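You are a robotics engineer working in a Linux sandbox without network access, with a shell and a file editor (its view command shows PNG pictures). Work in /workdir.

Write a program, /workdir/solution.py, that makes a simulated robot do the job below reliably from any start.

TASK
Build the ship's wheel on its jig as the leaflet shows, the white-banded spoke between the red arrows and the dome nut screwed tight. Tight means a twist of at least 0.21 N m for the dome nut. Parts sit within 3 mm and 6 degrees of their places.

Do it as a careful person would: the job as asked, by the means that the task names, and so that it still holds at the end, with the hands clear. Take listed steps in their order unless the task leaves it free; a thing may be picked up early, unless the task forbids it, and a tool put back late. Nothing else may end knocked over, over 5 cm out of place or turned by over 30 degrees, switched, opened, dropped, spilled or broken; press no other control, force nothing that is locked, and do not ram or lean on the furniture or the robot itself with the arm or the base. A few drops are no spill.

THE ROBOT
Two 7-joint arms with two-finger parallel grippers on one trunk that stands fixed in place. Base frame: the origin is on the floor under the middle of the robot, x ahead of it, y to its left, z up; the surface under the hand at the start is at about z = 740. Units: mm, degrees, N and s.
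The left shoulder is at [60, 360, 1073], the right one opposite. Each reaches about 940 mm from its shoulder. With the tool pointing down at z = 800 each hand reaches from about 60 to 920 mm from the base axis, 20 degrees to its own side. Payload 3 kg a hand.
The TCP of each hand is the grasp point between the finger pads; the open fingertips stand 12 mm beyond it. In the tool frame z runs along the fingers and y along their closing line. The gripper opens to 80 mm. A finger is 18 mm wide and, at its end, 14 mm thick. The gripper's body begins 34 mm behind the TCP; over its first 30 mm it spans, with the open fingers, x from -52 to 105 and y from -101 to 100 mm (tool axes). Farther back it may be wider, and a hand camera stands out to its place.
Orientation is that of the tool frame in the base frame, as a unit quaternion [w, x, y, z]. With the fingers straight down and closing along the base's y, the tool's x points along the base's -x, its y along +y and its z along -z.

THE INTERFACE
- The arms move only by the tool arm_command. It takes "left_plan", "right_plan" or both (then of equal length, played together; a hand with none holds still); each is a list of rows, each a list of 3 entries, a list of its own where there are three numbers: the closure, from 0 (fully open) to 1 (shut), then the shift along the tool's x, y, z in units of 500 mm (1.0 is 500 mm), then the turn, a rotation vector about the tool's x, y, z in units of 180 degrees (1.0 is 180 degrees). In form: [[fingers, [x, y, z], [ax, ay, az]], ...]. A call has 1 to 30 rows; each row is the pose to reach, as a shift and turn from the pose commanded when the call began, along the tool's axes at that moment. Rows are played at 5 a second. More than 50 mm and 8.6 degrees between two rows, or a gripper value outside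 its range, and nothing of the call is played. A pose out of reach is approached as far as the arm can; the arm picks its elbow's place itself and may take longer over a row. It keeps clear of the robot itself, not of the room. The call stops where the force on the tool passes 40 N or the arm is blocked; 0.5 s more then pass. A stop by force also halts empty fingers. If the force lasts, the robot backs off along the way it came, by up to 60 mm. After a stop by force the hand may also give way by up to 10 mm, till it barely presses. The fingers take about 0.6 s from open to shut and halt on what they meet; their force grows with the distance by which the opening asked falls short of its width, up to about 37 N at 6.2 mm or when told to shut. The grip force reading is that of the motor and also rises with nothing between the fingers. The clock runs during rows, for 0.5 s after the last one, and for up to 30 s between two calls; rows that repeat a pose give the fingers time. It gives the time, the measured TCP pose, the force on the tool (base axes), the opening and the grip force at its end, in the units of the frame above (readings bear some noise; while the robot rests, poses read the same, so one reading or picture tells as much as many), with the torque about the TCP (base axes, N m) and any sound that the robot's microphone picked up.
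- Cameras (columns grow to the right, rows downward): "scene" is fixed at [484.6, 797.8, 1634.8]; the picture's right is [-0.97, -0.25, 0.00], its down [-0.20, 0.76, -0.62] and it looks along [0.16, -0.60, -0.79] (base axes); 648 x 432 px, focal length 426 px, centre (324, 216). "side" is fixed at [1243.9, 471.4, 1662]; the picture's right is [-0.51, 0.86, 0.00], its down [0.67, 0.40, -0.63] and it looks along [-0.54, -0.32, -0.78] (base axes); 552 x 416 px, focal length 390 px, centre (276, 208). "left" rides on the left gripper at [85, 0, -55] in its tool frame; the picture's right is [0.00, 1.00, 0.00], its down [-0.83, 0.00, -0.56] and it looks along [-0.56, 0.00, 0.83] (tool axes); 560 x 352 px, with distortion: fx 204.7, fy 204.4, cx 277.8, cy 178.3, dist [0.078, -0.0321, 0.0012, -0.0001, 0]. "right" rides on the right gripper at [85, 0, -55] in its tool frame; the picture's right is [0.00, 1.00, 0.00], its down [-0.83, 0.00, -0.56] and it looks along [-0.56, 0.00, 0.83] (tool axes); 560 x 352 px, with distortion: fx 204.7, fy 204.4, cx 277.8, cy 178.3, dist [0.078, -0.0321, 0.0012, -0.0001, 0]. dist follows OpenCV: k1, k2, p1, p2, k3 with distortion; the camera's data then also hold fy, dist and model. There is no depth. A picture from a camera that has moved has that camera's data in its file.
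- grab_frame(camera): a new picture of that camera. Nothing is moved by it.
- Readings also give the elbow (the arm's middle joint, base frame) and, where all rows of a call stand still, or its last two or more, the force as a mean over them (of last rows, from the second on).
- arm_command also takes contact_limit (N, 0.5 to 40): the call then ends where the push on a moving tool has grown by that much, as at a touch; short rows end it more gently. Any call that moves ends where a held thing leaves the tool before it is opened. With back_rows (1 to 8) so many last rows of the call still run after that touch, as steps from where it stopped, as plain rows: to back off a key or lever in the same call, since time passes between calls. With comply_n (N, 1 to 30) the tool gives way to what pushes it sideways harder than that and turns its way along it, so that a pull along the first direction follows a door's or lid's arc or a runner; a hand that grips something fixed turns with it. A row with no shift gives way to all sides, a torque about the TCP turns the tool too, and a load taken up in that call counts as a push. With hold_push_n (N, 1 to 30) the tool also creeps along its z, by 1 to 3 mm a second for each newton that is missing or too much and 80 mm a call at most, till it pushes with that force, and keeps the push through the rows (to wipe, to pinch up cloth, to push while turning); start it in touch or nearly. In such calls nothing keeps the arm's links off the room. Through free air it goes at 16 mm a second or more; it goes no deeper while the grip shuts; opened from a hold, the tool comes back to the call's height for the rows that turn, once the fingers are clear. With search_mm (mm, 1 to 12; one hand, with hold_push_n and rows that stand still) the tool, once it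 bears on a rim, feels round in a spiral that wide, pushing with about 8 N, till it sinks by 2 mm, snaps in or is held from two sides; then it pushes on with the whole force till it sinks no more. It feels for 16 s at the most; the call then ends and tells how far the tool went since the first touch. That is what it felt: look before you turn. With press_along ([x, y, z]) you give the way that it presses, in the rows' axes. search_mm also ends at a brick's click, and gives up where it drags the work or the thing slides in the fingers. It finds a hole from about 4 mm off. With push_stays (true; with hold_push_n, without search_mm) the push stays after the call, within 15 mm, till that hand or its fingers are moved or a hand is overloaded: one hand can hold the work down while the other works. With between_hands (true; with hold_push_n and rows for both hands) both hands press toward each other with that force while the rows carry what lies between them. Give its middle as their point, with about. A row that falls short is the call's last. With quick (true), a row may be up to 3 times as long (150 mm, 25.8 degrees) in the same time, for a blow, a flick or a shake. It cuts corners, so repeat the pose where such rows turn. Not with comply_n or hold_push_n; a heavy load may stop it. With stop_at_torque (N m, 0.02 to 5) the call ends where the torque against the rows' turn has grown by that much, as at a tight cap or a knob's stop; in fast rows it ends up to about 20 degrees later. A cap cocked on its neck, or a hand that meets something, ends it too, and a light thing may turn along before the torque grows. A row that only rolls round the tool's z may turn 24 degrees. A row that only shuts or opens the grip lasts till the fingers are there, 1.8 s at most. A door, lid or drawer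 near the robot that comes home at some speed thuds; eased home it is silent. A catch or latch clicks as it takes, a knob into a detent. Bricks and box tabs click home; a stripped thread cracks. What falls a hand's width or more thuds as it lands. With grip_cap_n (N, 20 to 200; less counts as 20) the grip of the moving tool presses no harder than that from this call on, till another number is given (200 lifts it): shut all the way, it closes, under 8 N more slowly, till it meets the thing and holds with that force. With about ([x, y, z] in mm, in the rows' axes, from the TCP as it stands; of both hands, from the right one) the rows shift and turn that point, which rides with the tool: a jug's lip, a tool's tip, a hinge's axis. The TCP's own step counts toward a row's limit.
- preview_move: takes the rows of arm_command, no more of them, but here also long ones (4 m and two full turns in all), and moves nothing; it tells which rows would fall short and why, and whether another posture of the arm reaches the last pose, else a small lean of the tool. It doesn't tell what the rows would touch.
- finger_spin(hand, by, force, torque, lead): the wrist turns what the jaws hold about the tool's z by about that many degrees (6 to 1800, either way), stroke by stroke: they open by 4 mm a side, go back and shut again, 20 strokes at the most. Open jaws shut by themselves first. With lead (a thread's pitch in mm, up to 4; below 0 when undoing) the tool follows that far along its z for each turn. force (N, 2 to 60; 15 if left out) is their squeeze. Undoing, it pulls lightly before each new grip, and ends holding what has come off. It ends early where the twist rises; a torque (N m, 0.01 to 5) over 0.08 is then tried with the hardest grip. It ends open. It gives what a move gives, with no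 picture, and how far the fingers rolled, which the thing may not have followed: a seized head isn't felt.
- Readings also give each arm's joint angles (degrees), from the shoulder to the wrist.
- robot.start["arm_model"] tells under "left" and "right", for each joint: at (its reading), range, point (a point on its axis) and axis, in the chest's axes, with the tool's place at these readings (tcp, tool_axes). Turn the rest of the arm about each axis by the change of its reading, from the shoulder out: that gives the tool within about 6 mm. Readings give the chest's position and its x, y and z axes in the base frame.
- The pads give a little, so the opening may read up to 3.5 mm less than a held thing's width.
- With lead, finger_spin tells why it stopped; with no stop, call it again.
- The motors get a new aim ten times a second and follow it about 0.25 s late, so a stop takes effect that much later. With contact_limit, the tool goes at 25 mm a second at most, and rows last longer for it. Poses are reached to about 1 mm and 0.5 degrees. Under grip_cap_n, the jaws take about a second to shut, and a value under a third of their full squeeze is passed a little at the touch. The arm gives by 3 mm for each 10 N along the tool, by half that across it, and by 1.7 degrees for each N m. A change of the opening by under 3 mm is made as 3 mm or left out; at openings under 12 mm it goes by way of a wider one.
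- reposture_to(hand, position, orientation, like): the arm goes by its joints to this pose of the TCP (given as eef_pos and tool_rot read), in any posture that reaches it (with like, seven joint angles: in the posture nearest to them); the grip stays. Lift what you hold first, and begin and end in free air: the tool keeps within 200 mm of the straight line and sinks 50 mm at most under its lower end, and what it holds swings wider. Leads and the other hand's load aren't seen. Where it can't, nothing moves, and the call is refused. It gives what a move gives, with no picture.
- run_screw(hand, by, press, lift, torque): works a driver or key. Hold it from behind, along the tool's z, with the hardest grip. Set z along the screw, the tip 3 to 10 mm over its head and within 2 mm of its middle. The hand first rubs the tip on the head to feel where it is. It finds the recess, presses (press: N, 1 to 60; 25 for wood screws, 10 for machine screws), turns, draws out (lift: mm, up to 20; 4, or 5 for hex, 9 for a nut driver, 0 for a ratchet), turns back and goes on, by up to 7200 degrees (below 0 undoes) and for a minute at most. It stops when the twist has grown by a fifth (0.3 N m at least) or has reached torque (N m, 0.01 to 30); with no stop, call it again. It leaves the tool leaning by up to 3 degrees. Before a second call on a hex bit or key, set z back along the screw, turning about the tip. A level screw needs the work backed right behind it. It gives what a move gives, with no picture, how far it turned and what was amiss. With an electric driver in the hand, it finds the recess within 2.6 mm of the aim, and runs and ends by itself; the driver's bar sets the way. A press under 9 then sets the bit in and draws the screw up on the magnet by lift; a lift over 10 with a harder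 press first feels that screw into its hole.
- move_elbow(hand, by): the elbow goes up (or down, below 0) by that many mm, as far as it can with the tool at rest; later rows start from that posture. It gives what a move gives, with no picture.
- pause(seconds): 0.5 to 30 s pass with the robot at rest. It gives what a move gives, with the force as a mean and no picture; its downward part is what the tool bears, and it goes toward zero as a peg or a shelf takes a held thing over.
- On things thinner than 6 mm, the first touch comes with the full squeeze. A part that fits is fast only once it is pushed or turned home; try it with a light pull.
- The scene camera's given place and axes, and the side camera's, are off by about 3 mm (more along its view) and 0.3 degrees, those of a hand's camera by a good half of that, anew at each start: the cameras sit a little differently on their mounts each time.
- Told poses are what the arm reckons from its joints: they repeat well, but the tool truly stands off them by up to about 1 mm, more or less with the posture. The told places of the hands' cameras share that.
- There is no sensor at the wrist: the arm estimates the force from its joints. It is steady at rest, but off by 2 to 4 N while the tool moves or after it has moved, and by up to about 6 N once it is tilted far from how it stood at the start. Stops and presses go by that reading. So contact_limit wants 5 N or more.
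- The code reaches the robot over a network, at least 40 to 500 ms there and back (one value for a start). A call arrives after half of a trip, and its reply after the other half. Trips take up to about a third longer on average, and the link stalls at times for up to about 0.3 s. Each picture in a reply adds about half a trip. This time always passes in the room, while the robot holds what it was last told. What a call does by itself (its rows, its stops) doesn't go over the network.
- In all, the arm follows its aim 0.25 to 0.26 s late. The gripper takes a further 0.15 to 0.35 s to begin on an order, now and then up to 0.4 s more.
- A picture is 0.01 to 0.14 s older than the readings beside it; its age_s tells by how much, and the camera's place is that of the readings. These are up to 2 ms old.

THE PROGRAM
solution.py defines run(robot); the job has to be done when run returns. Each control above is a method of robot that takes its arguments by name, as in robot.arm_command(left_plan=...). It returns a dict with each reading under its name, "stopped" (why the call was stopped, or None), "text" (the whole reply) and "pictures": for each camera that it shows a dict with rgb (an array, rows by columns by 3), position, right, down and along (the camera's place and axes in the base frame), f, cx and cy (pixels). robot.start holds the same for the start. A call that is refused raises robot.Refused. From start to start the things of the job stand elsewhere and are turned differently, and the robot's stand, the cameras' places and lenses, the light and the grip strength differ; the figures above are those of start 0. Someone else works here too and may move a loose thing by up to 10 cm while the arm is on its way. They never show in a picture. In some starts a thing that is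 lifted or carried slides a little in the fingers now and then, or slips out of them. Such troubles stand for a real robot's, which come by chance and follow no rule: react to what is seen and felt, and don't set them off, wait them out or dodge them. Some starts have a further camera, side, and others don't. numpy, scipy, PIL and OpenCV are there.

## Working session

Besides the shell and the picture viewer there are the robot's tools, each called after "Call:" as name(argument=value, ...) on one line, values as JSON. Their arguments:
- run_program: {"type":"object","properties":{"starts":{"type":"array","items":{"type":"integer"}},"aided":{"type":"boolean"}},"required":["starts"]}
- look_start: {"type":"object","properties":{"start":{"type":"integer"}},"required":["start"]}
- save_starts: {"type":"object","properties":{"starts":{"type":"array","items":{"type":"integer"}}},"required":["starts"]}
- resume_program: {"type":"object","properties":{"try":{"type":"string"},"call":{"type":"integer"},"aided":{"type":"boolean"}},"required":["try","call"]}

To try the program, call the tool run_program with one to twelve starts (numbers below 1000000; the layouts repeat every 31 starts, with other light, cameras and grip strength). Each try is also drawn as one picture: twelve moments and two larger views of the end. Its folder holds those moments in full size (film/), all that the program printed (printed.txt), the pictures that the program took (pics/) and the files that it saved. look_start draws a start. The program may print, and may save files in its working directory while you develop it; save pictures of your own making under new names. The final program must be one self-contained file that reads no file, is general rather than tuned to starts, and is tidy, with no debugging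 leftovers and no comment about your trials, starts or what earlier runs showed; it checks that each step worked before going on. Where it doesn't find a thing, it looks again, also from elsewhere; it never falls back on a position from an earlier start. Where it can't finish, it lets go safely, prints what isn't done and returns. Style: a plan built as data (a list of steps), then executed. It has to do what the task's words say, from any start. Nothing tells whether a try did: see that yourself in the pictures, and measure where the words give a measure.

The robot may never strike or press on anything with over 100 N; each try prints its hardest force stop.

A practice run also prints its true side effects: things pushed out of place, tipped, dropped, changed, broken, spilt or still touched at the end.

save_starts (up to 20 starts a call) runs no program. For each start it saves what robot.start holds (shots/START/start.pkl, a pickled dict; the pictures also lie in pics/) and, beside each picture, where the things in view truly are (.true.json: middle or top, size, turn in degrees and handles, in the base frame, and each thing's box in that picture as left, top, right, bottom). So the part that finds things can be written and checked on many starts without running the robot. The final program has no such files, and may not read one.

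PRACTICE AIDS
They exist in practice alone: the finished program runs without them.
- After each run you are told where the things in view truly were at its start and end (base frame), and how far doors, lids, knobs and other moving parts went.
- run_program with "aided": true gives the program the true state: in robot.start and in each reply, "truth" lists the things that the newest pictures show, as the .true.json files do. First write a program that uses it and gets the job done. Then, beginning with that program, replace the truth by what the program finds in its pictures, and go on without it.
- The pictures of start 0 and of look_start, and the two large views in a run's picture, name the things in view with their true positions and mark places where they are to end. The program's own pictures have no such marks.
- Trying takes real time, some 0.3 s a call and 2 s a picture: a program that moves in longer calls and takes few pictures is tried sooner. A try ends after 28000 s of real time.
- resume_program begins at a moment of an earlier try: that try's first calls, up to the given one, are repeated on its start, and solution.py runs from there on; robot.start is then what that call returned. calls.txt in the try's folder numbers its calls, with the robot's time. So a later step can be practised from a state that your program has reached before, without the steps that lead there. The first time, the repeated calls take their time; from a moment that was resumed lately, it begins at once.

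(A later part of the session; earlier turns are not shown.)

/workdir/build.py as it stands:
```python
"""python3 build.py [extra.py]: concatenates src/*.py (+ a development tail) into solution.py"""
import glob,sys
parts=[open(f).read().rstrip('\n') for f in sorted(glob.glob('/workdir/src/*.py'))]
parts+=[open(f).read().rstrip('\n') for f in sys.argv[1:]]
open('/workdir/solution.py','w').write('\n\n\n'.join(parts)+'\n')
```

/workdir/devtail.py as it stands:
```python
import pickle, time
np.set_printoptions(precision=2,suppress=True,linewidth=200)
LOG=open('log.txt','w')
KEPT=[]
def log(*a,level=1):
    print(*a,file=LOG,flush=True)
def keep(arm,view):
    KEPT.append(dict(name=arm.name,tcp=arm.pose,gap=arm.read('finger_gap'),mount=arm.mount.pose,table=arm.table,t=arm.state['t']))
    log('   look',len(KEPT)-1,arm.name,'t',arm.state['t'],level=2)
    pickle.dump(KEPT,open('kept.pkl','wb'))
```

```bash
cd /workdir && cat src/f_arm.py src/g_ways.py
```

```text
# ---------------------------------------------------------------------------------------------
# The arms

DOWN = frame(pitch=180)
FULL_OPENING = 80.0
CAMERA_PLACE = (85, 0, -54.5)
UPPER_ARM, FOREARM, WRIST_BEHIND, WRIST_ASIDE = 326.6, 392.8, 207.0, 88.0
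STRAIGHT_ELBOW, UPPER_ARM_SET = 26.8, 14.6
TRAVEL_HEIGHT = TABLE_HEIGHT + 140


class Trouble(Exception):
    """An attempt went wrong in a way that another attempt may mend."""


def nearest_along(path, pose):
    """The pose on the straight lines through the path that is nearest to the given one."""
    between = [a @ from_twist(share * to_twist(inverse(a) @ b))
               for a, b in zip(path, path[1:]) for share in np.linspace(0, 1, 11)]
    return min(between, key=lambda other: np.linalg.norm(to_twist(inverse(other) @ pose)))


class Arm:
    def __init__(self, robot, name):
        self.robot, self.name, self.state = robot, name, robot.start
        self.side = 1 if name == "left" else -1
        self.shoulder = np.add(robot.start["chest position"], robot.start["arm_model"][name]["point"][0])
        self.home = frame((400, self.side * 425, TABLE_HEIGHT + 340)) @ DOWN
        self.closure = 0.0
        self.mount = Body(np.eye(4))
        self.table = None
        self.error = np.eye(4)   # from where the arm reckons its tool to be to where it was seen
        self.aim = self.told     # the pose last commanded, from which rows are counted
        self.held = None         # the pose of the held part in the tool's axes

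    def read(self, name):
        return self.state[f"{self.name}_{name}"]

    @property
    def told(self):
        pose = frame(self.read("eef_pos"))
        pose[:3, :3] = Rotation.from_quat(np.roll(self.read("tool_rot"), -1)).as_matrix()
        return pose

    @property
    def pose(self):
        return self.error @ self.told

    def posture(self, pose):
        """Joint angles that reach the pose with the whole arm in one plane, elbow up."""
        x, z, way = pose[:3, 0], pose[:3, 2], pose[:3, 3] - self.shoulder
        out = unit(way - (way @ z) * z)
        ahead, up = way @ out - WRIST_ASIDE, WRIST_BEHIND - way @ z
        span = min(max(math.hypot(ahead, up), 100), UPPER_ARM + FOREARM)
        bend = math.acos(min((span ** 2 - UPPER_ARM ** 2 - FOREARM ** 2) / (2 * UPPER_ARM * FOREARM), 1))
        rise = math.atan2(up, ahead) + math.atan2(FOREARM * math.sin(bend), UPPER_ARM + FOREARM * math.cos(bend))
        upper, elbow = 90 - UPPER_ARM_SET - math.degrees(rise), STRAIGHT_ELBOW + math.degrees(bend)
        roll = self.side * math.degrees(math.atan2(np.cross(out, x) @ z, -out @ x))
        return np.array([-self.side * math.degrees(math.atan2(way[1], way[0])), upper - math.degrees(math.asin(out[2])),
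                         0, elbow, 0, 180 - upper - elbow, wrap(roll + 45) - 45])

    def strain(self, pose):
        """Above zero where the pose is too far away, below zero where it is too near."""
        joints = self.posture(pose)
        return max(39 - joints[3], 0) - max(joints[3] - 168, 7 - joints[5], 0)

    def reaches(self, pose):
        return self.strain(pose) == 0 and abs(self.posture(pose)[6] + 45) < 176

    def within_reach(self, pose):
        """The pose, moved level toward or away from the shoulder as far as need be."""
        out = unit((pose[:3, 3] - self.shoulder) * (1, 1, 0))
        for _ in range(80):
            strain = self.strain(pose)
            if not strain:
                break
            pose = shifted(pose, -4 * np.sign(strain) * out)
        return pose

    def command(self, rows, **options):
        plan = [[self.closure, (row[:3] / 500).tolist(), (row[3:] / 180).tolist()] for row in rows]
        self.state = self.robot.arm_command(**{f"{self.name}_plan": plan}, **options)
        log("   cmd", self.name, len(rows), options, self.state["stopped"], level=2)
        return self.state["stopped"]

    def follow(self, poses, stride=45.0, **options):
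        """Pass through the poses in straight lines. Returns why the arm stopped, if it did."""
        path = [self.aim]
        for pose in poses:
            start, twist = path[-1], to_twist(inverse(self.error @ path[-1]) @ pose)
            count = math.ceil(max(np.linalg.norm(twist[:3]) / stride, np.linalg.norm(twist[3:]) / 8, 0.1))
            path += [start @ from_twist(twist * (k + 1) / count) for k in range(count)]
        path.append(path[-1])
        for first in range(1, len(path), 30):
            rows = path[first:first + 30]
            stopped = self.command([to_twist(inverse(self.aim) @ pose) for pose in rows], **options)
            if stopped:
                self.aim = nearest_along([self.aim] + rows, self.told) if "row's line" in stopped else self.told
                return stopped
            self.aim = rows[-1]
        return None

    def go(self, *poses, **options):
        """Follow poses through free air."""
        stopped = self.follow(poses, **options)
        lag = to_twist(inverse(self.aim) @ self.told)
        if np.linalg.norm(lag[:3]) > 2.2 or np.linalg.norm(lag[3:]) > 1:
            log("   lag", lag)
            self.aim = self.told
            stopped = stopped or self.follow(poses[-1:], **options)
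        if stopped or np.linalg.norm(self.pose[:3, 3] - poses[-1][:3, 3]) > 6:
            raise Trouble(f"the {self.name} arm fell short: {stopped or 'out of reach'}")

    def rise(self, height):
        if self.pose[2, 3] < height - 3:
            self.go(self.within_reach(shifted(self.pose, (0, 0, height - self.pose[2, 3]))))

    def travel(self, pose):
        """Take the empty hand to the pose from above, in a fresh posture."""
        self.rise(TRAVEL_HEIGHT)
        above = self.within_reach(shifted(pose, (0, 0, max(TRAVEL_HEIGHT - pose[2, 3], 0))))
        self.swing(above)
        if not np.allclose(above, pose):
            self.go(pose)

    def swing(self, pose):
        turn = np.roll(Rotation.from_matrix(pose[:3, :3]).as_quat(), 1)
        t0 = self.state["t"]
        self.error = np.eye(4)
        try:
            self.state = self.robot.reposture_to(hand=self.name, position=pose[:3, 3].tolist(),
                                                 orientation=turn.tolist(), like=self.posture(pose).tolist())
        except self.robot.Refused as refusal:
            raise Trouble(f"the {self.name} arm cannot get there: {refusal}")
        self.aim = self.told if self.state["stopped"] else pose
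        log("   swing", self.name, round(self.state["t"] - t0, 1), to_twist(inverse(pose) @ self.pose), self.posture(pose).round(), np.round(self.read("joint angles")), self.state["text"][:150] if self.state["stopped"] else "", level=2)
        if self.state["stopped"]:
            raise Trouble(f"the {self.name} arm fell short: {self.state['stopped']}")

    def open_to(self, opening):
        """Returns the opening that the fingers reach."""
        self.closure = 1 - opening / FULL_OPENING
        self.command([np.zeros(6)] * 3)
        return self.read("finger_gap")

    def look(self):
        self.error = np.eye(4)
        picture = self.robot.grab_frame(camera=self.name)["pictures"][self.name]
        view = View({**picture, "position": carry(self.pose, CAMERA_PLACE)}, self.mount, self.table)
        view.blockers = [Body(self.pose, shape=finger_shape(self.read("finger_gap")))]
        keep(self, view)
        return view
# ---------------------------------------------------------------------------------------------
# Choosing grips and ways

SPARE_OPENING = 7.0
LIFT = 45.0
PITCHES = (0, 8, 14, 20, 26, 31, 36, 41, -8, -14, -20)
ROLLS = (0, 7, -7, 13, -13, 18, -18)


@dataclass
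class Way:
    """An arm takes a part with the tool at `grip` in the part's axes, and puts it at `goal`."""
    cost: float
    arm: Arm = None
    grip: np.ndarray = None
    goal: np.ndarray = None
    final: bool = True


@lru_cache(maxsize=None)
def open_gripper(kind):
    return gripper_points(kind.width + SPARE_OPENING)


@lru_cache(maxsize=None)
def grips_of(kind, rolls=(0,)):
    """Grips with the fingertips just clear of what lies under them, each with its awkwardness."""
    grips = []
    tips = open_gripper(kind)[open_gripper(kind)[:, 2] > 0]
    for hold, pitch, roll in product(kind.holds, PITCHES, rolls):
        lean = DOWN @ frame(pitch=pitch, roll=roll)
        grip = hold @ shifted(lean, (*-4 * lean[:2, 2], kind.ledge + 3 - carry(lean, tips)[:, 2].min()))
        grips.append((max(0.5 * pitch, -pitch) + 1.5 * abs(roll) + 0.4 * apart(hold, DOWN), grip))
    return sorted(grips, key=lambda pair: pair[0])


def clearance(points, things):
    return min([thing.shape.distance(carry(inverse(thing.pose), points)) for thing in things] + [20.0])


def effort(arm, tool, lift=LIFT):
    """How awkward it is to come down to the tool's pose; infinite where the arm cannot."""
    from_other_hand = np.linalg.norm(tool[:2, 3] - arm.home[:2, 3] * (1, -1))
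    if from_other_hand < 250 or not (arm.reaches(tool) and arm.reaches(shifted(tool, (0, 0, lift)))):
        return math.inf
    elbow, wrist, roll = arm.posture(tool)[[3, 5, 6]]
    return (0.6 * max(64 - elbow, elbow - 156, 0) + 0.3 * max(16 - wrist, 0) + 0.2 * max(340 - from_other_hand, 0)
            + 0.01 * abs(roll + 45) + 0.6 * max(abs(roll + 45) - 150, 0))


def crowding(kind, tool, things):
    """How near the open gripper comes to other things; infinite where it would land on one."""
    points = carry(tool, open_gripper(kind))
    gap = min(clearance(points, things), points[:, 2].min() - TABLE_HEIGHT + 1)
    return 6 * max(3 - gap, 0) if gap > -0.5 else math.inf


def alike(kind, pose):
    """The poses in which a part sits just as it does in this one."""
    return [pose @ frame(yaw=turn) for turn in range(0, 360, int(kind.period) or 30)]


def direct_way(arms, part, seat, things):
    """The easiest way to take a part straight to its seat."""
    kind, best, goals = part.kind, Way(math.inf), alike(part.kind, seat)
    for (cost, grip), arm in product(grips_of(kind), arms):
        tool = part.pose @ grip
        if kind is NUT and cost > 0 or cost >= best.cost:
            break
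        cost += effort(arm, tool)
        if cost >= best.cost:
            continue
        roll = arm.posture(tool)[6]
        costs = [effort(arm, goal @ grip, kind.stages[0] + 10) + 0.02 * abs(arm.posture(goal @ grip)[6] - roll)
                 for goal in goals]
        cost += 6 * (kind in SPOKES and grip[0, 0] > 0)   # the camera sees the tenon only from its own side
        cost, goal = cost + min(costs), goals[int(np.argmin(costs))]
        if cost < best.cost:
            cost += crowding(kind, tool, things) + crowding(kind, goal @ grip, things)
        if cost < best.cost:
            best = Way(cost, arm, grip, goal)
    return best


def ways_to_take(arms, part, things):
    """The best few grips for only moving a part over the table, in which it may sit askew."""
    ways = []
    for arm in arms:
        own = [Way(cost + effort(arm, part.pose @ grip), arm, grip) for cost, grip in grips_of(part.kind, ROLLS)]
        own = sorted((way for way in own if way.cost < math.inf), key=lambda way: way.cost)[:40]
        for way in own:
            way.cost += crowding(part.kind, part.pose @ way.grip, things)
        ways += sorted((way for way in own if way.cost < math.inf), key=lambda way: way.cost)[:3]
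    return ways


def relay_way(arms, takes, part, seat, things, spots):
    """The easiest way to a free spot on the table from which a direct way leads to the seat."""
    kind, best = part.kind, Way(math.inf)
    outline = kind.shape.points[::7]
    placers = [arm for arm in arms if any(effort(arm, goal @ grip) < math.inf
                                          for goal in alike(kind, seat) for _, grip in grips_of(kind))]
    for take, placer in product(takes, placers):
        spans = np.array([np.linalg.norm(spots - arm.shoulder[:2], axis=1) for arm in (take.arm, placer)])
        trouble = np.maximum(np.abs(spans - 560) - 150, 0).sum(0) + 0.1 * np.linalg.norm(spots - part.pose[:2, 3], axis=1)
        tried = 0
        for spot in spots[np.argsort(trouble)]:
            poses = [frame([*spot, TABLE_HEIGHT + kind.rest], yaw) for yaw in range(0, 360, 30)]
            if tried > 25 or take.cost >= best.cost:
                break
            if clearance(poses[0][None, :3, 3], things) < 20:
                continue
            for pose in poses:
                cost = take.cost + effort(take.arm, pose @ take.grip)
                if cost >= best.cost or clearance(carry(pose, outline), things) < 14:
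                    continue
                tried += 1
                cost += crowding(kind, pose @ take.grip, things) + direct_way([placer], Part(kind, pose), seat, things).cost
                if cost < best.cost:
                    best = Way(cost, take.arm, take.grip, pose, final=False)
    return best


def carrying_path(arm, kind, held, goal, things):
    """Tool poses that take a held part to the goal, level and as low as the things allow."""
    start, to_tool = arm.pose @ held, inverse(held)
    bearings = [math.degrees(math.atan2(*(pose[1::-1, 3] - arm.shoulder[1::-1]))) for pose in (start, goal)]
    wrist = arm.read("joint angles")[6]
    wrist += wrap(arm.posture(arm.pose)[6] - wrist)
    rolled = arm.side * (arm.posture(goal @ to_tool)[6] - wrist) + bearings[1] - bearings[0]
    turn = rolled + wrap(yaw_of(goal) - yaw_of(start) - rolled)
    shares = np.linspace(0, 1, math.ceil(max(apart(start, goal) / 30, abs(turn) / 7, 1)) + 1)
    points = np.r_[carry(held, kind.shape.points[::9]), open_gripper(kind)[::3]]
    for height in (34, 44, 56, 76):
        level = TABLE_HEIGHT + height + kind.rest
        path = [frame([*(start[:2, 3] + share * (goal[:2, 3] - start[:2, 3])), max(level, min(start[2, 3], goal[2, 3]))],
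                      yaw_of(start) + share * turn) for share in shares]
        path = [arm.within_reach(pose @ to_tool) for pose in path]
        if all(clearance(carry(pose, points), things) > 7 for pose in path):
            break
    return path + [goal @ to_tool]
```

```bash
cd /workdir && cat src/h_job.py; cat L R dev.py d6.py d10.py t_plan.py
```

```text
# ---------------------------------------------------------------------------------------------
# The job

@dataclass(frozen=True)
class Step:
    kind: Kind
    angle: float = 0.0   # of its seat, anticlockwise from the red arrows

    def __str__(self):
        return f"{self.kind.name} at {self.angle:g} degrees" if self.kind.stuff == "wood" else self.kind.name


PLAN = [
    Step(HUB),
    Step(KING, 0),
    *(Step(SPOKE, angle) for angle in (90, 180, 270)),
    *(Step(SPOKE, angle) for angle in (45, 135, 225, 315)),
    *(Step(SEGMENT, angle) for angle in (22.5, 112.5, 202.5, 292.5)),
    *(Step(SEGMENT, angle) for angle in (67.5, 157.5, 247.5, 337.5)),
    Step(CAP),
    Step(NUT),
]

ATTEMPTS = 8
LOOK_HEIGHT = 65.0
SURVEY_HEIGHT = TABLE_HEIGHT + 220
CAP_HEIGHT = 16.5
TOUCH = 6.0

# Views over the table, as (x, y, turn) from the middle of the jig
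SURVEY = {"left": [(-60, 400, -100), (-130, 310, 0), (70, 310, 0)],
          "right": [(70, -260, 0), (-130, -220, 0), (-80, -430, 100), (60, -450, 0)]}


class Job:
    def __init__(self, robot):
        self.robot = robot
        self.arms = [Arm(robot, "left"), Arm(robot, "right")]
        self.jig = None
        self.loose = []
        self.seated = {}
        self.spots = None

    def things(self, but=None):
        return [thing for thing in (self.jig, *self.seated.values(), *self.loose) if thing is not but]

    def use(self, arm):
        """Only one arm is over the table at a time."""
        for other in self.arms:
            if other is not arm and np.linalg.norm((other.pose - other.home)[:3, 3]) > 20:
                other.travel(other.home)

    def view_from(self, arm, place, yaw):
        self.use(arm)
        arm.travel(arm.within_reach(frame(place, yaw) @ DOWN))
        return arm.look()

    # Getting to know the table

    def locate_jig(self):
        fixed = [View(self.robot.grab_frame(camera="scene")["pictures"]["scene"])]
        for arm, place in zip(self.arms * 2, ((450, 100), (450, -100), (450, 300), (450, -300))):
            view = self.view_from(arm, (*place, TABLE_HEIGHT + 280), 0)
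            jig = find_jig([view], (200, -600), (1050, 700)) or find_jig([view] + fixed, (200, -600), (1050, 700))
            if jig:
                return frame((*jig.pose[:2, 3], TABLE_HEIGHT + JIG_THICKNESS), yaw_of(jig.pose))
        raise Trouble("the jig was not found")

    def calibrate(self, arm):
        """Four views round the jig tell how the hand's camera sits on its mount."""
        views = [self.view_from(arm, (*self.jig.pose[:2, 3], TRAVEL_HEIGHT), arm.side * yaw)
                 for yaw in (45, -45, -135, -205)]
        arm.mount.sigma[:] = (2, 2, 2, 0.3, 0.3, 0.3)
        jig = Body(self.jig.pose, (3, 3, 0, 0, 0, 1), JIG)
        share = fit(views, [jig], widths=(4, 3, 2, 1.3, 0.9, 0.7))[0]
        arm.mount.sigma[:] = 0
        log("calibrated", arm.name, to_twist(jig.pose), arm.mount.twist, share)
        if share < 0.5:
            raise Trouble("the jig could not be measured")
        self.jig = Body(jig.pose, shape=JIG)
        return views

    def overview(self, arm):
        x, y = self.jig.pose[:2, 3]
        return [self.view_from(arm, (x + dx, y + dy, SURVEY_HEIGHT), yaw) for dx, dy, yaw in SURVEY[arm.name]]

    def survey(self):
        self.jig = Body(self.locate_jig(), shape=JIG)
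        views = []
        for arm in self.arms:
            own = self.calibrate(arm) + self.overview(arm)
            arm.table = table_tint(own)
            for view in own:
                view.table = arm.table
            views += own
        self.take_stock(views, self.jig.pose[:2, 3] + (-270, -640), self.jig.pose[:2, 3] + (340, 540))
        corners = cv2.convexHull(np.float32([thing.pose[:2, 3] for thing in self.things()]))
        self.spots = np.array([spot for spot in product(range(200, 1000, 20), range(-600, 600, 20))
                               if cv2.pointPolygonTest(corners, spot, False) > 0], float)

    def take_stock(self, views, low, high):
        """Replace what is known of the loose parts in an area by what the views show."""
        found = [Part(kind, pose) for kind, pose, score in find_parts(views, low, high, TABLE_HEIGHT)
                 if apart(pose, self.jig.pose) > JIG_RADIUS and score > 0.58]
        self.loose = found + [
            part for part in self.loose
            if not np.all((part.pose[:2, 3] > low + 60) & (part.pose[:2, 3] < high - 60))
            and all(overlap(part.kind, part.pose, new.kind, new.pose) < 0.3 for new in found)]
        log("stock", [(p.kind.name[:3], *p.pose[:2, 3].round().astype(int).tolist()) for p in self.loose])

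    def search_round(self, arm, place):
        """Look anew at the table round a place."""
        views = []
        for dx, dy, yaw in ((-70, -70, 0), (-70, 70, 0), (0, 0, -100 * arm.side)):
            x = min(place[0] + dx, self.jig.pose[0, 3] + 110)
            views.append(self.view_from(arm, (x, max(place[1] + dy, self.jig.pose[1, 3] - 500), SURVEY_HEIGHT), yaw))
        self.take_stock(views, place - 230, place + 230)

    # Seats

    def neighbours(self, step):
        """The seated parts that decide where this one has to go."""
        if step.kind is SEGMENT:
            return [part for turn in (-22.5, 22.5) for other, part in self.seated.items()
                    if other.kind in SPOKES and abs(wrap(other.angle - step.angle - turn)) < 1]
        return [part for other, part in self.seated.items() if other.kind is HUB and step.kind in SPOKES]

    def nominal_seat(self, step):
        if step.kind.stuff == "wood":
            return self.jig.pose @ on_rim(step.angle) @ frame((0, 0, step.kind.rest))
        return self.jig.pose @ frame((0, 0, {HUB: 0, CAP: CAP_HEIGHT, NUT: STUD_HEIGHT}[step.kind]))

    def seat(self, step):
        """The seat as the parts round it really lie."""
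        seat, near = self.nominal_seat(step), self.neighbours(step)
        if step.kind in SPOKES and near:
            hub = near[0].pose
            slot = hub @ frame(yaw=wrap(yaw_of(seat) - yaw_of(hub), 45) * -1 + yaw_of(seat) - yaw_of(hub))
            inner, outer = carry(slot, (31, 0, 0))[:2], carry(seat, (21, 0, 0))[:2]
            x, y = unit(outer - inner)
            return frame((*(outer - 21.3 * np.array((x, y))), seat[2, 3]), math.degrees(math.atan2(y, x)))
        if step.kind is SEGMENT and near:
            first, second = (part.pose[:2, 3] for part in near)
            x, y = second - first
            chord = frame((*(first + second) / 2, seat[2, 3]), math.degrees(math.atan2(-x, y)))
            return chord @ frame((RIM_RADIUS * (1 - math.cos(math.radians(22.5))), 0, 0))
        return seat

    def misfit(self, step, pose):
        """The twist from the step's seat to the pose, less the turns that make no difference."""
        twist = to_twist(inverse(self.nearest(step.kind, self.seat(step), pose)) @ pose)
        return twist

    def nearest(self, kind, seat, pose):
        turn = yaw_of(pose) - yaw_of(seat)
        return seat @ frame(yaw=turn - (wrap(turn, kind.period) if kind.period else 0))

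    # Choosing

    def choose(self, step):
        """The loose part that suits this step best, with an eye on the steps to come."""
        steps = [other for other in PLAN[PLAN.index(step):] if other.kind is step.kind]
        parts = [part for part in self.loose if part.kind is step.kind]
        if not parts:
            raise Trouble(f"no {step.kind.name} is in sight")
        steps = steps[:len(parts)]
        costs = [[min(direct_way(self.arms, part, self.seat(other), self.things(part) if other is step else []).cost, 80)
                  for part in parts] for other in steps]
        return parts[linear_sum_assignment(costs)[1][0]]

    def way_for(self, step, part, arms):
        things = self.things(part)
        way = direct_way(arms, part, self.seat(step), things)
        if way.cost > 70:
            way = relay_way(self.arms, ways_to_take(arms, part, things), part, self.seat(step), things, self.spots)
        if way.cost == math.inf:
            raise Trouble(f"there is no way to take the {part.kind.name}")
        log(" way", way.arm.name, round(way.cost), "final" if way.final else "relay", part.pose[:2, 3], "tilt", round(180 - tilt_of(way.grip)), way.arm.posture(part.pose @ way.grip).round(), way.arm.posture(way.goal @ way.grip).round())
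        return way

    # Handling

    def inspect(self, part, way):
        """Measure the part and those beside it from just above."""
        arm = way.arm
        self.use(arm)
        arm.travel(arm.within_reach(shifted(part.pose @ way.grip, (0, 0, LOOK_HEIGHT))))
        view = arm.look()
        pose, score = measure([view], part.kind, part.pose, (3, 3, 0.7, 0, 0, 4), self.things(part), (4, 3, 2, 1.3, 0.9, 0.7))
        log(" inspect", to_twist(inverse(part.pose) @ pose), round(score, 2))
        if score < 0.55:
            self.loose.remove(part)
            self.search_round(arm, part.pose[:2, 3])
            raise Trouble(f"the {part.kind.name} is no longer where it was")
        part.pose = square_up([view], pose) if part.kind is HUB else pose

    def pick(self, part, way):
        arm, tool = way.arm, part.pose @ way.grip
        above = shifted(tool, (0, 0, 32))
        if np.linalg.norm(to_twist(inverse(arm.pose) @ tool)[3:]) > 25:
            arm.travel(arm.within_reach(shifted(tool, (0, 0, LOOK_HEIGHT))))
        arm.closure = 1 - (part.kind.width + SPARE_OPENING) / FULL_OPENING
        arm.go(above)
        stopped = arm.follow([tool], stride=5, contact_limit=10)
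        log(" down", stopped, to_twist(inverse(tool) @ arm.pose), arm.read("force"), arm.read("finger_gap"))
        if stopped:
            raise Trouble(f"the fingers met something beside the {part.kind.name}")
        gap = arm.open_to(0)
        log(" gap", gap, arm.read("grip_force"), arm.read("force"))
        if not -4.5 < gap - part.kind.width < 4.5:
            raise Trouble(f"the fingers missed the {part.kind.name}")
        arm.held = inverse(way.grip)
        self.loose.remove(part)

    def bring(self, arm, part, goal):
        path = carrying_path(arm, part.kind, arm.held, goal, self.things())
        log(" path", len(path), round(path[0][2, 3]))
        arm.go(*path)
        log(" brought", np.round(arm.read("joint angles")), arm.read("finger_gap"))

    def sight(self, arm, others=()):
        """A picture at the jig, by which the arm's reckoning is corrected."""
        view = arm.look()
        view.told.sigma[:] = (0.7, 0.7, 0.7, 0.1, 0.1, 0.1)
        share = fit([view], [self.jig], [*self.seated.values(), *others], widths=(2, 1.3, 0.9, 0.7))[0]
        view.told.sigma[:] = 0
        arm.error = view.told.pose @ inverse(view.told.prior)
        log("  sight", round(share, 2), view.told.twist)
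        return view

    def refresh(self, view, part, others=()):
        """Measure a seated part again."""
        play = (0.15, 0.15, 0, 0, 0, 0.7) if part.kind is HUB else (0.5, 0.5, 0, 0, 0, 0.4)
        pose, score = measure([view], part.kind, part.pose, play, [*self.things(part), *others], (1.3, 0.9, 0.7))
        log("   refresh", part.kind.name, to_twist(inverse(part.pose) @ pose)[[0, 1, 5]], round(score, 2))
        if score > 0.6:
            part.pose = pose

    def measure_held(self, arm, part, near=()):
        guess = Part(part.kind, arm.pose @ arm.held)
        view = self.sight(arm, [guess])
        pose, score = measure([view], part.kind, arm.pose @ arm.held, (2, 2, 2, 3, 3, 3), self.things(),
                              (4, 3, 2, 1.3, 0.9, 0.7))
        log("  held", to_twist(inverse(arm.pose @ arm.held) @ pose), round(score, 2), "in tool", to_twist(DOWN @ inverse(arm.pose) @ pose))
        if score < 0.5:
            raise Trouble(f"the {part.kind.name} cannot be made out in the fingers")
        arm.held = inverse(arm.pose) @ pose
        for other in near:
            if apart(other.pose, view.pose) < 70:
                self.refresh(view, other, [Part(part.kind, pose)])

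    def lower(self, arm, pose):
        """Lower the held part to the pose. Returns how far above it the part was stopped."""
        stopped = arm.follow([pose @ inverse(arm.held)], stride=1.3, contact_limit=TOUCH)
        if arm.read("finger_gap") < 15:
            raise Trouble("slipped")
        log("  lower", "STOP" if stopped else "", to_twist(inverse(pose) @ arm.pose @ arm.held), arm.read("force"), arm.read("wrist_torque"))
        return (arm.pose @ arm.held - pose)[2, 3]

    def enter(self, step, part, arm, high, low):
        """Line the held part up over its seat at the height `high` and lower it to `low`."""
        kind = part.kind
        for x, y, turn in kind.nudges[:1] + kind.nudges:
            self.measure_held(arm, part, self.neighbours(step))
            goal = self.nearest(kind, self.seat(step), arm.pose @ arm.held) @ frame((x, y, 0), turn)
            arm.go(shifted(goal, (0, 0, high)) @ inverse(arm.held))
            if self.lower(arm, shifted(goal, (0, 0, low))) < 3 or kind is NUT:
                return
            log("  BLOCKED")
            arm.go(shifted(arm.pose, (0, 0, (goal - arm.pose @ arm.held)[2, 3] + high + 2)))
        raise Trouble(f"the {kind.name} does not go in")

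    def insert(self, step, part, way):
        arm, kind = way.arm, part.kind
        self.bring(arm, part, shifted(way.goal, (0, 0, kind.stages[0] + 4)))
        ends = [height + 3 for height in kind.stages[1:]] + [-8 if kind is NUT else -0.5]
        for high, low in zip(kind.stages, ends):
            self.enter(step, part, arm, high, low)
        self.measure_held(arm, part)
        log("  bottom", self.misfit(step, arm.pose @ arm.held))

    def release(self, arm, part):
        part.pose = arm.pose @ arm.held
        arm.open_to(part.kind.width + SPARE_OPENING)
        arm.held = None
        arm.go(arm.within_reach(shifted(arm.pose, (0, 0, LOOK_HEIGHT))))

    def confirm(self, step, part, arm):
        near = self.neighbours(step)
        middle = np.mean([thing.pose[:2, 3] for thing in (part, *near)], axis=0)
        arm.closure = 0.0
        arm.go(arm.within_reach(shifted(arm.pose, (*middle - part.pose[:2, 3], 0))))
        view = self.sight(arm, [part])
        part.pose, score = measure([view], part.kind, part.pose, (1.5, 1.5, 2, 2, 2, 2), self.things())
        log(" confirm", self.misfit(step, part.pose), round(score, 2))
        if part.kind.stuff == "wood" or part.kind is HUB:
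            part.pose = frame((*part.pose[:2, 3], self.nominal_seat(step)[2, 3]), yaw_of(part.pose))
            self.refresh(view, part)
        for other in near:
            self.refresh(view, other, [part])
        log(" nominal", to_twist(inverse(self.nearest(part.kind, self.nominal_seat(step), part.pose)) @ part.pose)[[0, 1, 5]])
        self.seated[step] = part

    def attempt(self, step):
        part = self.choose(step)
        way = self.way_for(step, part, self.arms)
        self.inspect(part, way)
        way = self.way_for(step, part, [way.arm])
        self.pick(part, way)
        if not way.final:
            self.bring(way.arm, part, shifted(way.goal, (0, 0, 12)))
            self.measure_held(way.arm, part)
            self.lower(way.arm, way.goal)
            self.release(way.arm, part)
            self.loose.append(part)
            return
        self.insert(step, part, way)
        if step.kind is NUT:
            arm = way.arm
            for k in range(8):
                arm.state = self.robot.finger_spin(hand=arm.name, by=360, force=20, torque=0.3, lead=1.5)
                log("spin", arm.state["stopped"], [l for l in arm.state["text"].split("\n") if not l.startswith(("left_", "right_", "chest"))], arm.pose[:3, 3], arm.read("finger_gap"), arm.read("joint angles"), arm.read("force"))
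                arm.aim = arm.told
                arm.look()
        self.release(way.arm, part)
        self.confirm(step, part, way.arm)

    def recover(self):
        for arm in self.arms:
            if arm.held is not None:
                if arm.read("finger_gap") > 15:
                    raise Trouble("still holding")
                place = (arm.pose @ arm.held)[:2, 3]
                log("DROPPED", to_twist(arm.pose @ arm.held))
                arm.held = None
                arm.rise(TRAVEL_HEIGHT)
                arm.open_to(FULL_OPENING)
                self.search_round(arm, place)
            elif arm.pose[2, 3] < TRAVEL_HEIGHT - 60:
                arm.open_to(45)
                arm.rise(TRAVEL_HEIGHT)
                arm.open_to(FULL_OPENING)

    def do(self, step):
        for _ in range(ATTEMPTS):
            log("STEP", step)
            try:
                self.attempt(step)
            except Trouble as trouble:
                log("TROUBLE", trouble)
                self.recover()
            if step in self.seated:
                return
        raise Trouble("too many attempts")


def run(robot):
    job = Job(robot)
    try:
        job.survey()
        for step in PLAN:
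            job.do(step)
    except Trouble as trouble:
        log("GIVE UP", trouble)
        print(trouble)
        return
    for arm in job.arms:
        arm.travel(arm.home)
#!/bin/bash
# L run [from-pattern]
sed -n "/${2:-^stock}/,\$p" runs/$1*/log.txt | grep -v -E '^ *(cmd|swing|look)' | cut -c1-${3:-190}
#!/bin/bash
for r in "$@"; do for d in runs/$r*; do echo "== $d"; grep -E 'STEP|TROUBLE|BLOCK|DROP|GIVE|lag|relay' $d/log.txt | sed -E 's/ degrees//; s/STEP (white-banded )?//; s/spoke at /s/; s/segment at /g/' | cut -c1-150 | tr '\n' ';'; echo; done; done
import glob,os,sys,time,json,pickle
os.environ.setdefault('OMP_NUM_THREADS','1');os.environ.setdefault('OPENBLAS_NUM_THREADS','1')
for _f in sorted(glob.glob('/workdir/src/*.py')): exec(compile(open(_f).read(),_f,'exec'))
import geo
from PIL import Image, ImageDraw
np.set_printoptions(precision=2,suppress=True,linewidth=200)
NOM=frame([85,0,-54.6]);NOM[:3,:3]=np.array([[0,1,0],[-.8273,0,-.5618],[-.5618,0,.8273]]).T
def mk(p,mount=None,gap=80):
    v=View(geo.load(p),mount);v.name=p.split('/')[-1]
    if 'left' in p or 'right' in p: v.blockers=[Body(v.told.pose@inverse(NOM),shape=finger_shape(gap))]
    v.table=table_tint([v])
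    return v
def draw(v,bodies,s=4,others=(),pad=12,maxw=620,full=False):
    P=[];G=[]
    for b in bodies:
        t=Trace(v,b,list(bodies)+list(others),3)
        if len(t.index): P.append(t.origin);G.append(t.match(.7)[1])
    if not P: return Image.fromarray(v.rgb.astype(np.uint8))
    P=np.concatenate(P);G=np.concatenate(G)
    if full: pad=999
    lo=np.maximum(P.min(0)-pad,0).astype(int);hi=np.minimum(P.max(0)+pad,v.size).astype(int)
    s=min(s,maxw/(hi-lo).max())
    im=Image.fromarray(np.clip(v.rgb*1.3,0,255).astype(np.uint8)).crop((*lo,*hi));im=im.resize((int(im.width*s),int(im.height*s)),Image.BICUBIC)
    d=ImageDraw.Draw(im)
    for p,g in zip((P-lo+.5)*s,G): d.point([p[0],p[1]],fill=(0,255,0) if g>.4 else (255,0,255))
    d.text((2,2),getattr(v,'name',''),fill=(255,255,0))
    return im
def truth(s):
    T={}
    for f in glob.glob(f'/workdir/shots/{s}/pics/*.true.json'):
        for t in json.load(open(f))['things']: T[(t['name'],tuple(t['centre']))]=t
    return list(T.values())
def log(*a,level=1): pass
def kept(run,own_mounts=None):
    run=glob.glob(f'/workdir/runs/{run}*')[0]
    K=pickle.load(open(run+'/kept.pkl','rb'))
    files=sorted((f for f in glob.glob(run+'/pics/*.png') if '/000_' not in f and ('left' in f or 'right' in f)),key=lambda f:int(os.path.basename(f).split('_')[0]))
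    class L:
        def __len__(s): return min(len(K),len(files))
        def __getitem__(s,i):
            k=K[i];p=geo.load(files[i]);p['position']=carry(k['tcp'],CAMERA_PLACE)
            v=View(p,own_mounts[k['name']] if own_mounts else Body(k['mount']),k['table']);v.blockers=[Body(k['tcp'],shape=finger_shape(k['gap']))]
            v.name=f"{i} {os.path.basename(files[i])}";v.k=k;v.file=files[i]
            return v
    return L()
from dev import *
K=kept(sys.argv[1]);idx=[int(a) for a in sys.argv[2:]]
n=len(idx);c=min(n,3);W=Image.new('RGB',(560*c,352*((n+c-1)//c)))
for k,i in enumerate(idx):
    im=Image.fromarray(K[i].rgb.astype(np.uint8));ImageDraw.Draw(im).text((2,2),str(i),fill=(255,255,0));W.paste(im,(560*(k%c),352*(k//c)))
W.save('v/a.png')
from dev import *
L={**pickle.load(open('lay0.pkl','rb')),**pickle.load(open('lay1.pkl','rb'))}
def log(*a,**k): print(*a,end=' ')
import dev;dev.log=log
for s in range(31):
    J=L[s][0];J=frame([round((J[0,3]-35)/50)*50+35,round((J[1,3]-20)/50)*50+20,752])
    V=[mk(f) for f in glob.glob(f'/workdir/shots/{s}/pics/000_s*.png')]
    V=[v for v in V if (v.pose[:3,3]-J[:3,3]-(230,0,0))@(-.866,0,.5)>150]
    print(s,J[:2,3],len(V),end=' ')
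    if V: find_leaflet(V,Body(J,shape=JIG))
    print()
PLAN[:] = [Step(HUB), Step(KING, 0), Step(CAP), Step(NUT)]
```

```bash
cd /workdir && python3 build.py devtail.py && ls runs | tail -5 && ls runs/017* && cat runs/017*/calls.txt | tail -5
```

```text
013_start2
014_start2
015_start2
016_start2
017_start10
calls.txt
film
film.png
kept.pkl
log.txt
pics
printed.txt
solution.py
119 382.8 s arm_command
120 383.0 s grab_frame
121 384.1 s reposture_to
122 385.2 s arm_command
123 388.4 s reposture_to
```

View /workdir/start0/pics/000_scene.png

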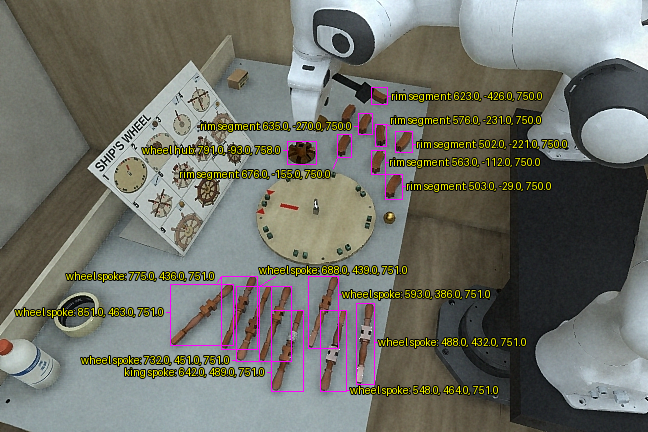

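Call:
run_program(starts=[0])

```text
start 0: the program ran to its end; ended at 577 s after 336 calls; force stops 0; side effects: wheel plate is still touched; picture: runs/018_start0/film.png
truly, at the start (base frame, mm): wheel hub middle [791.0, -93.0, 758.0], turned 5.0 degrees; wheel spoke middle [732.0, 451.0, 751.0], turned 89.0 degrees; rim segment middle [502.0, -221.0, 750.0], turned 164.0 degrees; wheel spoke middle [593.0, 386.0, 751.0], turned -94.0 degrees; rim segment middle [623.0, -426.0, 750.0], turned 56.0 degrees; king spoke middle [642.0, 489.0, 751.0], turned 90.0 degrees; rim segment middle [563.0, -112.0, 750.0], turned -3.0 degrees; wheel spoke middle [851.0, 463.0, 751.0], turned -113.0 degrees; rim segment middle [576.0, -231.0, 750.0], turned 11.0 degrees; wheel spoke middle [488.0, 432.0, 751.0], turned -86.0 degrees; rim segment middle [503.0, -29.0, 750.0], turned -11.0 degrees; wheel spoke middle [688.0, 439.0, 751.0], turned -90.0 degrees; rim segment middle [635.0, -270.0, 750.0], turned -4.0 degrees; wheel spoke middle [775.0, 436.0, 751.0], turned -90.0 degrees; rim segment middle [676.0, -155.0, 750.0], turned -2.0 degrees; wheel spoke middle [548.0, 464.0, 751.0], turned 90.0 degrees
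truly, at the end (base frame, mm): wheel hub middle [685.0, 120.0, 770.0], turned 0.0 degrees; wheel spoke middle [685.0, 223.0, 763.0], turned 90.0 degrees; rim segment middle [576.0, 75.0, 762.0], turned -158.0 degrees; wheel spoke middle [582.0, 120.0, 763.0], turned -180.0 degrees; rim segment middle [577.0, 164.0, 762.0], turned 157.0 degrees; king spoke middle [788.0, 120.0, 763.0], turned 0.0 degrees; rim segment middle [793.0, 75.0, 762.0], turned -21.0 degrees; wheel spoke middle [611.0, 47.0, 763.0], turned -135.0 degrees; rim segment middle [641.0, 227.0, 762.0], turned 113.0 degrees; wheel spoke middle [685.0, 16.0, 763.0], turned -90.0 degrees; rim segment middle [793.0, 165.0, 762.0], turned 22.0 degrees; wheel spoke middle [612.0, 193.0, 763.0], turned 135.0 degrees; rim segment middle [639.0, 12.0, 762.0], turned -113.0 degrees; wheel spoke middle [758.0, 47.0, 763.0], turned -45.0 degrees; rim segment middle [730.0, 228.0, 762.0], turned 67.0 degrees; wheel spoke middle [758.0, 193.0, 763.0], turned 45.0 degrees
still holding
```

```bash
cd /workdir && ./R 018; ./L 018 'STEP segment at 67' | tail -90
```

```text
== runs/018_start0
hub;  BLOCKED;s0;s90;s180;s270;s45;s135;s225;s315;  BLOCKED;g22.5;g112.5;g202.5;g292.5;g67.5;g157.5;g247.5;g337.5;cap;TROUBLE the cap cannot be made out in the fingers;GIVE UP still holding;
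  held [ 0.59  0.98  0.75 -0.21 -0.24 -0.19] 0.82 in tool [-1.17  0.59 -5.27  6.29  5.94 89.64]
   refresh spoke [ 0.36  0.12 -0.05] 0.74
  lower  [-0.06 -0.61 -0.    0.1  -0.07 -0.25] [-0.4, -0.3, 2.4] [0.19, -0.08, 0.11]
  sight 0.71 [ 0.02 -0.69  1.02 -0.25  0.   -0.05]
  held [0.31 0.7  0.   0.65 0.53 0.34] 0.89 in tool [-1.86  0.9  -5.18  6.42  6.85 89.99]
  bottom [ 0.37 -0.29  0.    0.68  0.45  0.13]
  sight 0.85 [ 0.14 -0.86  0.42 -0.16 -0.   -0.11]
 confirm [ 0.2  -0.31 -1.04 -0.51  0.05  0.13] 0.89
   refresh segment [-0.02  0.31 -0.18] 0.86
   refresh spoke [ 0.24 -0.3   0.02] 0.86
   refresh spoke [-0.27  0.63  0.31] 0.86
 nominal [-0.64  0.01 -0.04]
STEP segment at 157.5 degrees
 way right 7 final [ 622.6  -423.39] tilt 0 [ -6.  35.   0. 121.   0.  23.  28.] [ 46.  57.   0.  76.   0.  47. -22.]
 inspect [ 0.35 -2.21 -1.44  0.    0.    0.06] 0.92
 way right 7 final [ 624.62 -424.35] tilt 0 [ -7.  36.   0. 121.   0.  23.  28.] [ 46.  57.   0.  76.   0.  47. -22.]
 down None [-0.1   0.01  0.05 -0.04  0.25  0.16] [-0.3, -0.6, 3.7] 32.8
 gap 25.9 36.5 [-0.3, -0.7, 3.6]
 path 22 799
 brought [ 30.  56.  21.  76. -23.  51. -10.] 25.9
  sight 0.81 [ 0.04 -0.28  1.14 -0.13 -0.07  0.06]
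  held [ 0.77  0.44 -4.09 -0.36 -0.09  0.28] 0.88 in tool [-0.44  0.77 -9.09 -0.21 -0.36 90.28]
   refresh spoke [ 0.1  -0.33  0.01] 0.76
  lower  [-0.43 -0.02 -0.2   0.24 -0.    0.3 ] [-0.3, -2.4, 3.7] [0.25, -0.05, 0.13]
  sight 0.83 [ 0.48 -0.13  1.35 -0.28 -0.06 -0.16]
  held [ 0.19  0.75  1.02  0.63 -0.12  0.13] 0.88 in tool [-1.2   0.96 -8.08  0.37  0.04 90.41]
  bottom [ 0.36  0.38  0.44  0.72 -0.01  0.61]
  sight 0.87 [ 0.3  -0.23  0.69 -0.14 -0.04 -0.09]
 confirm [ 0.2   0.01 -0.6   0.69 -1.17 -0.38] 0.86
   refresh segment [-0.17  0.36 -0.07] 0.82
   refresh spoke [ 0.18  0.32 -0.02] 0.81
   refresh spoke [-0.28  0.21  0.42] 0.85
 nominal [-0.74  0.21 -0.53]
STEP segment at 247.5 degrees
 way right 4 final [ 636.13 -270.09] tilt 0 [  9.  37.   0. 118.   0.  25. -77.] [33. 49.  0. 92.  0. 39. 56.]
 inspect [-0.09  0.51 -0.39  0.    0.    0.11] 0.87
 way right 4 final [ 636.08 -269.57] tilt 0 [  9.  37.   0. 118.   0.  25. -77.] [33. 49.  0. 92.  0. 39. 56.]
 down None [ 0.22 -0.03 -0.31  0.08 -0.08  0.14] [-0.1, -1.6, 2.5] 33.1
 gap 25.9 37.2 [-0.4, -1.7, 2.3]
 path 18 811
 brought [ 46.  47. -16.  93.  17.  43.  46.] 25.9
  sight 0.81 [-0.39 -0.42  0.38 -0.05  0.18  0.09]
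  held [ 0.39  0.06  0.15  0.11 -0.01 -0.12] 0.85 in tool [  0.06  -0.39  -4.85   0.08  -0.09 -90.12]
   refresh spoke [-0.28 -0.22 -0.06] 0.83
  lower  [ 0.32 -0.45  0.28  0.2  -0.03  0.06] [-0.7, -1.0, 3.1] [0.11, -0.13, 0.25]
  sight 0.79 [-0.21 -0.36  0.12 -0.09  0.04 -0.11]
  held [ 0.02 -1.25  1.07 -0.69  0.42  0.19] 0.9 in tool [ -1.18  -0.41  -3.79  -0.13   0.78 -89.92]
  bottom [ 0.36 -1.78  1.15 -0.44  0.16  0.34]
  sight 0.85 [-0.4  -0.53  0.04 -0.12  0.04  0.08]
 confirm [ 0.52 -0.86 -0.4   0.07 -0.94  0.13] 0.93
   refresh segment [-0.14 -0.32 -0.11] 0.9
   refresh spoke [ 0.49 -0.9  -0.21] 0.88
   refresh spoke [ 0.17  0.1  -0.06] 0.87
 nominal [ 0.19 -1.25 -0.48]
STEP segment at 337.5 degrees
 way left 25 final [ 564.3  -112.43] tilt 0 [ 43.  51.   0.  90.   0.  39. -51.] [ 21.  72.   0.  48.   0.  60. -91.]
 inspect [ 1.16  0.08 -0.64  0.    0.    0.34] 0.89
 way left 25 final [ 565.46 -112.43] tilt 0 [ 43.  51.   0.  90.   0.  39. -51.] [ 21.  72.   0.  48.   0.  60. -91.]
 down None [-0.46  0.17 -0.37  0.25  0.07  0.17] [-0.8, 0.6, 1.2] 33.1
 gap 25.9 36.8 [-1.0, 0.7, 1.1]
 path 12 831
 brought [ 19.  68.   4.  51.  -4.  61. -89.] 25.9
  sight 0.86 [-0.64 -0.18  0.65 -0.1  -0.05 -0.02]
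  held [ 0.4   0.26  0.64 -0.3   0.01 -0.03] 0.82 in tool [-0.26  0.4  -4.36 -0.24 -0.23 89.97]
   refresh white-banded spoke [-0.22 -0.01  0.18] 0.77
  lower  [ 0.23 -0.58  0.46  0.1  -0.01  0.19] [-1.1, -0.2, 0.6] [0.08, -0.1, 0.16]
  sight 0.76 [-0.5  -0.31  0.82 -0.08 -0.1  -0.1 ]
  held [ 0.16  1.45  0.92  0.23 -0.44  0.05] 0.87 in tool [-1.72  0.56 -3.45  0.28 -0.41 90.02]
  bottom [ 0.51  0.97  0.63  0.35 -0.37  0.26]
  sight 0.86 [-0.49 -0.31  0.71 -0.1  -0.01 -0.11]
 confirm [ 0.56  0.47 -0.21 -1.05 -1.92  0.76] 0.9
   refresh segment [-0.21  0.09 -0.04] 0.88
   refresh spoke [-0.08  0.31  0.02] 0.86
   refresh white-banded spoke [-0.02 -0.08  0.14] 0.82
 nominal [-0.28  0.27  1.36]
STEP cap
 way right 6 final [ 790.92 -243.23] tilt 8 [   9.   56.    0.   81.    0.   37. -138.] [  38.   63.    0.   64.    0.   48. -140.]
 inspect [-0.34 -0.04 -0.81  0.    0.    0.  ] 0.9
 way right 6 final [ 790.58 -243.27] tilt 8 [   9.   56.    0.   81.    0.   37. -138.] [  38.   63.    0.   64.    0.   48. -140.]
 down None [-0.36 -0.24 -0.13 -0.03 -0.16 -0.04] [-1.3, -2.1, 2.0] 43.9
 gap 37.4 37.1 [-0.9, -2.1, 2.0]
 path 15 837
 brought [  35.   58.    5.   66.  -12.   51. -135.] 37.4
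  sight 0.84 [-0.27 -0.08  0.02 -0.04  0.03  0.03]
  held [ 0.45 -0.39  0.56  0.13 -0.42  0.  ] 0.91 in tool [   1.73    0.11  -20.53    9.97   -3.12 -149.73]
  lower  [ 0.46 -0.28  1.32  0.28 -0.09 -0.  ] [-0.6, -1.7, 2.0] [0.14, -0.04, 0.21]
  sight 0.78 [-0.44  0.11  0.08  0.06  0.02  0.1 ]
  held [ 0.16 -0.19 -0.22 -0.46 -0.16 -0.  ] 0.0 in tool [   1.53    0.19  -20.78    9.6    -2.58 -149.74]
TROUBLE the cap cannot be made out in the fingers
GIVE UP still holding
```

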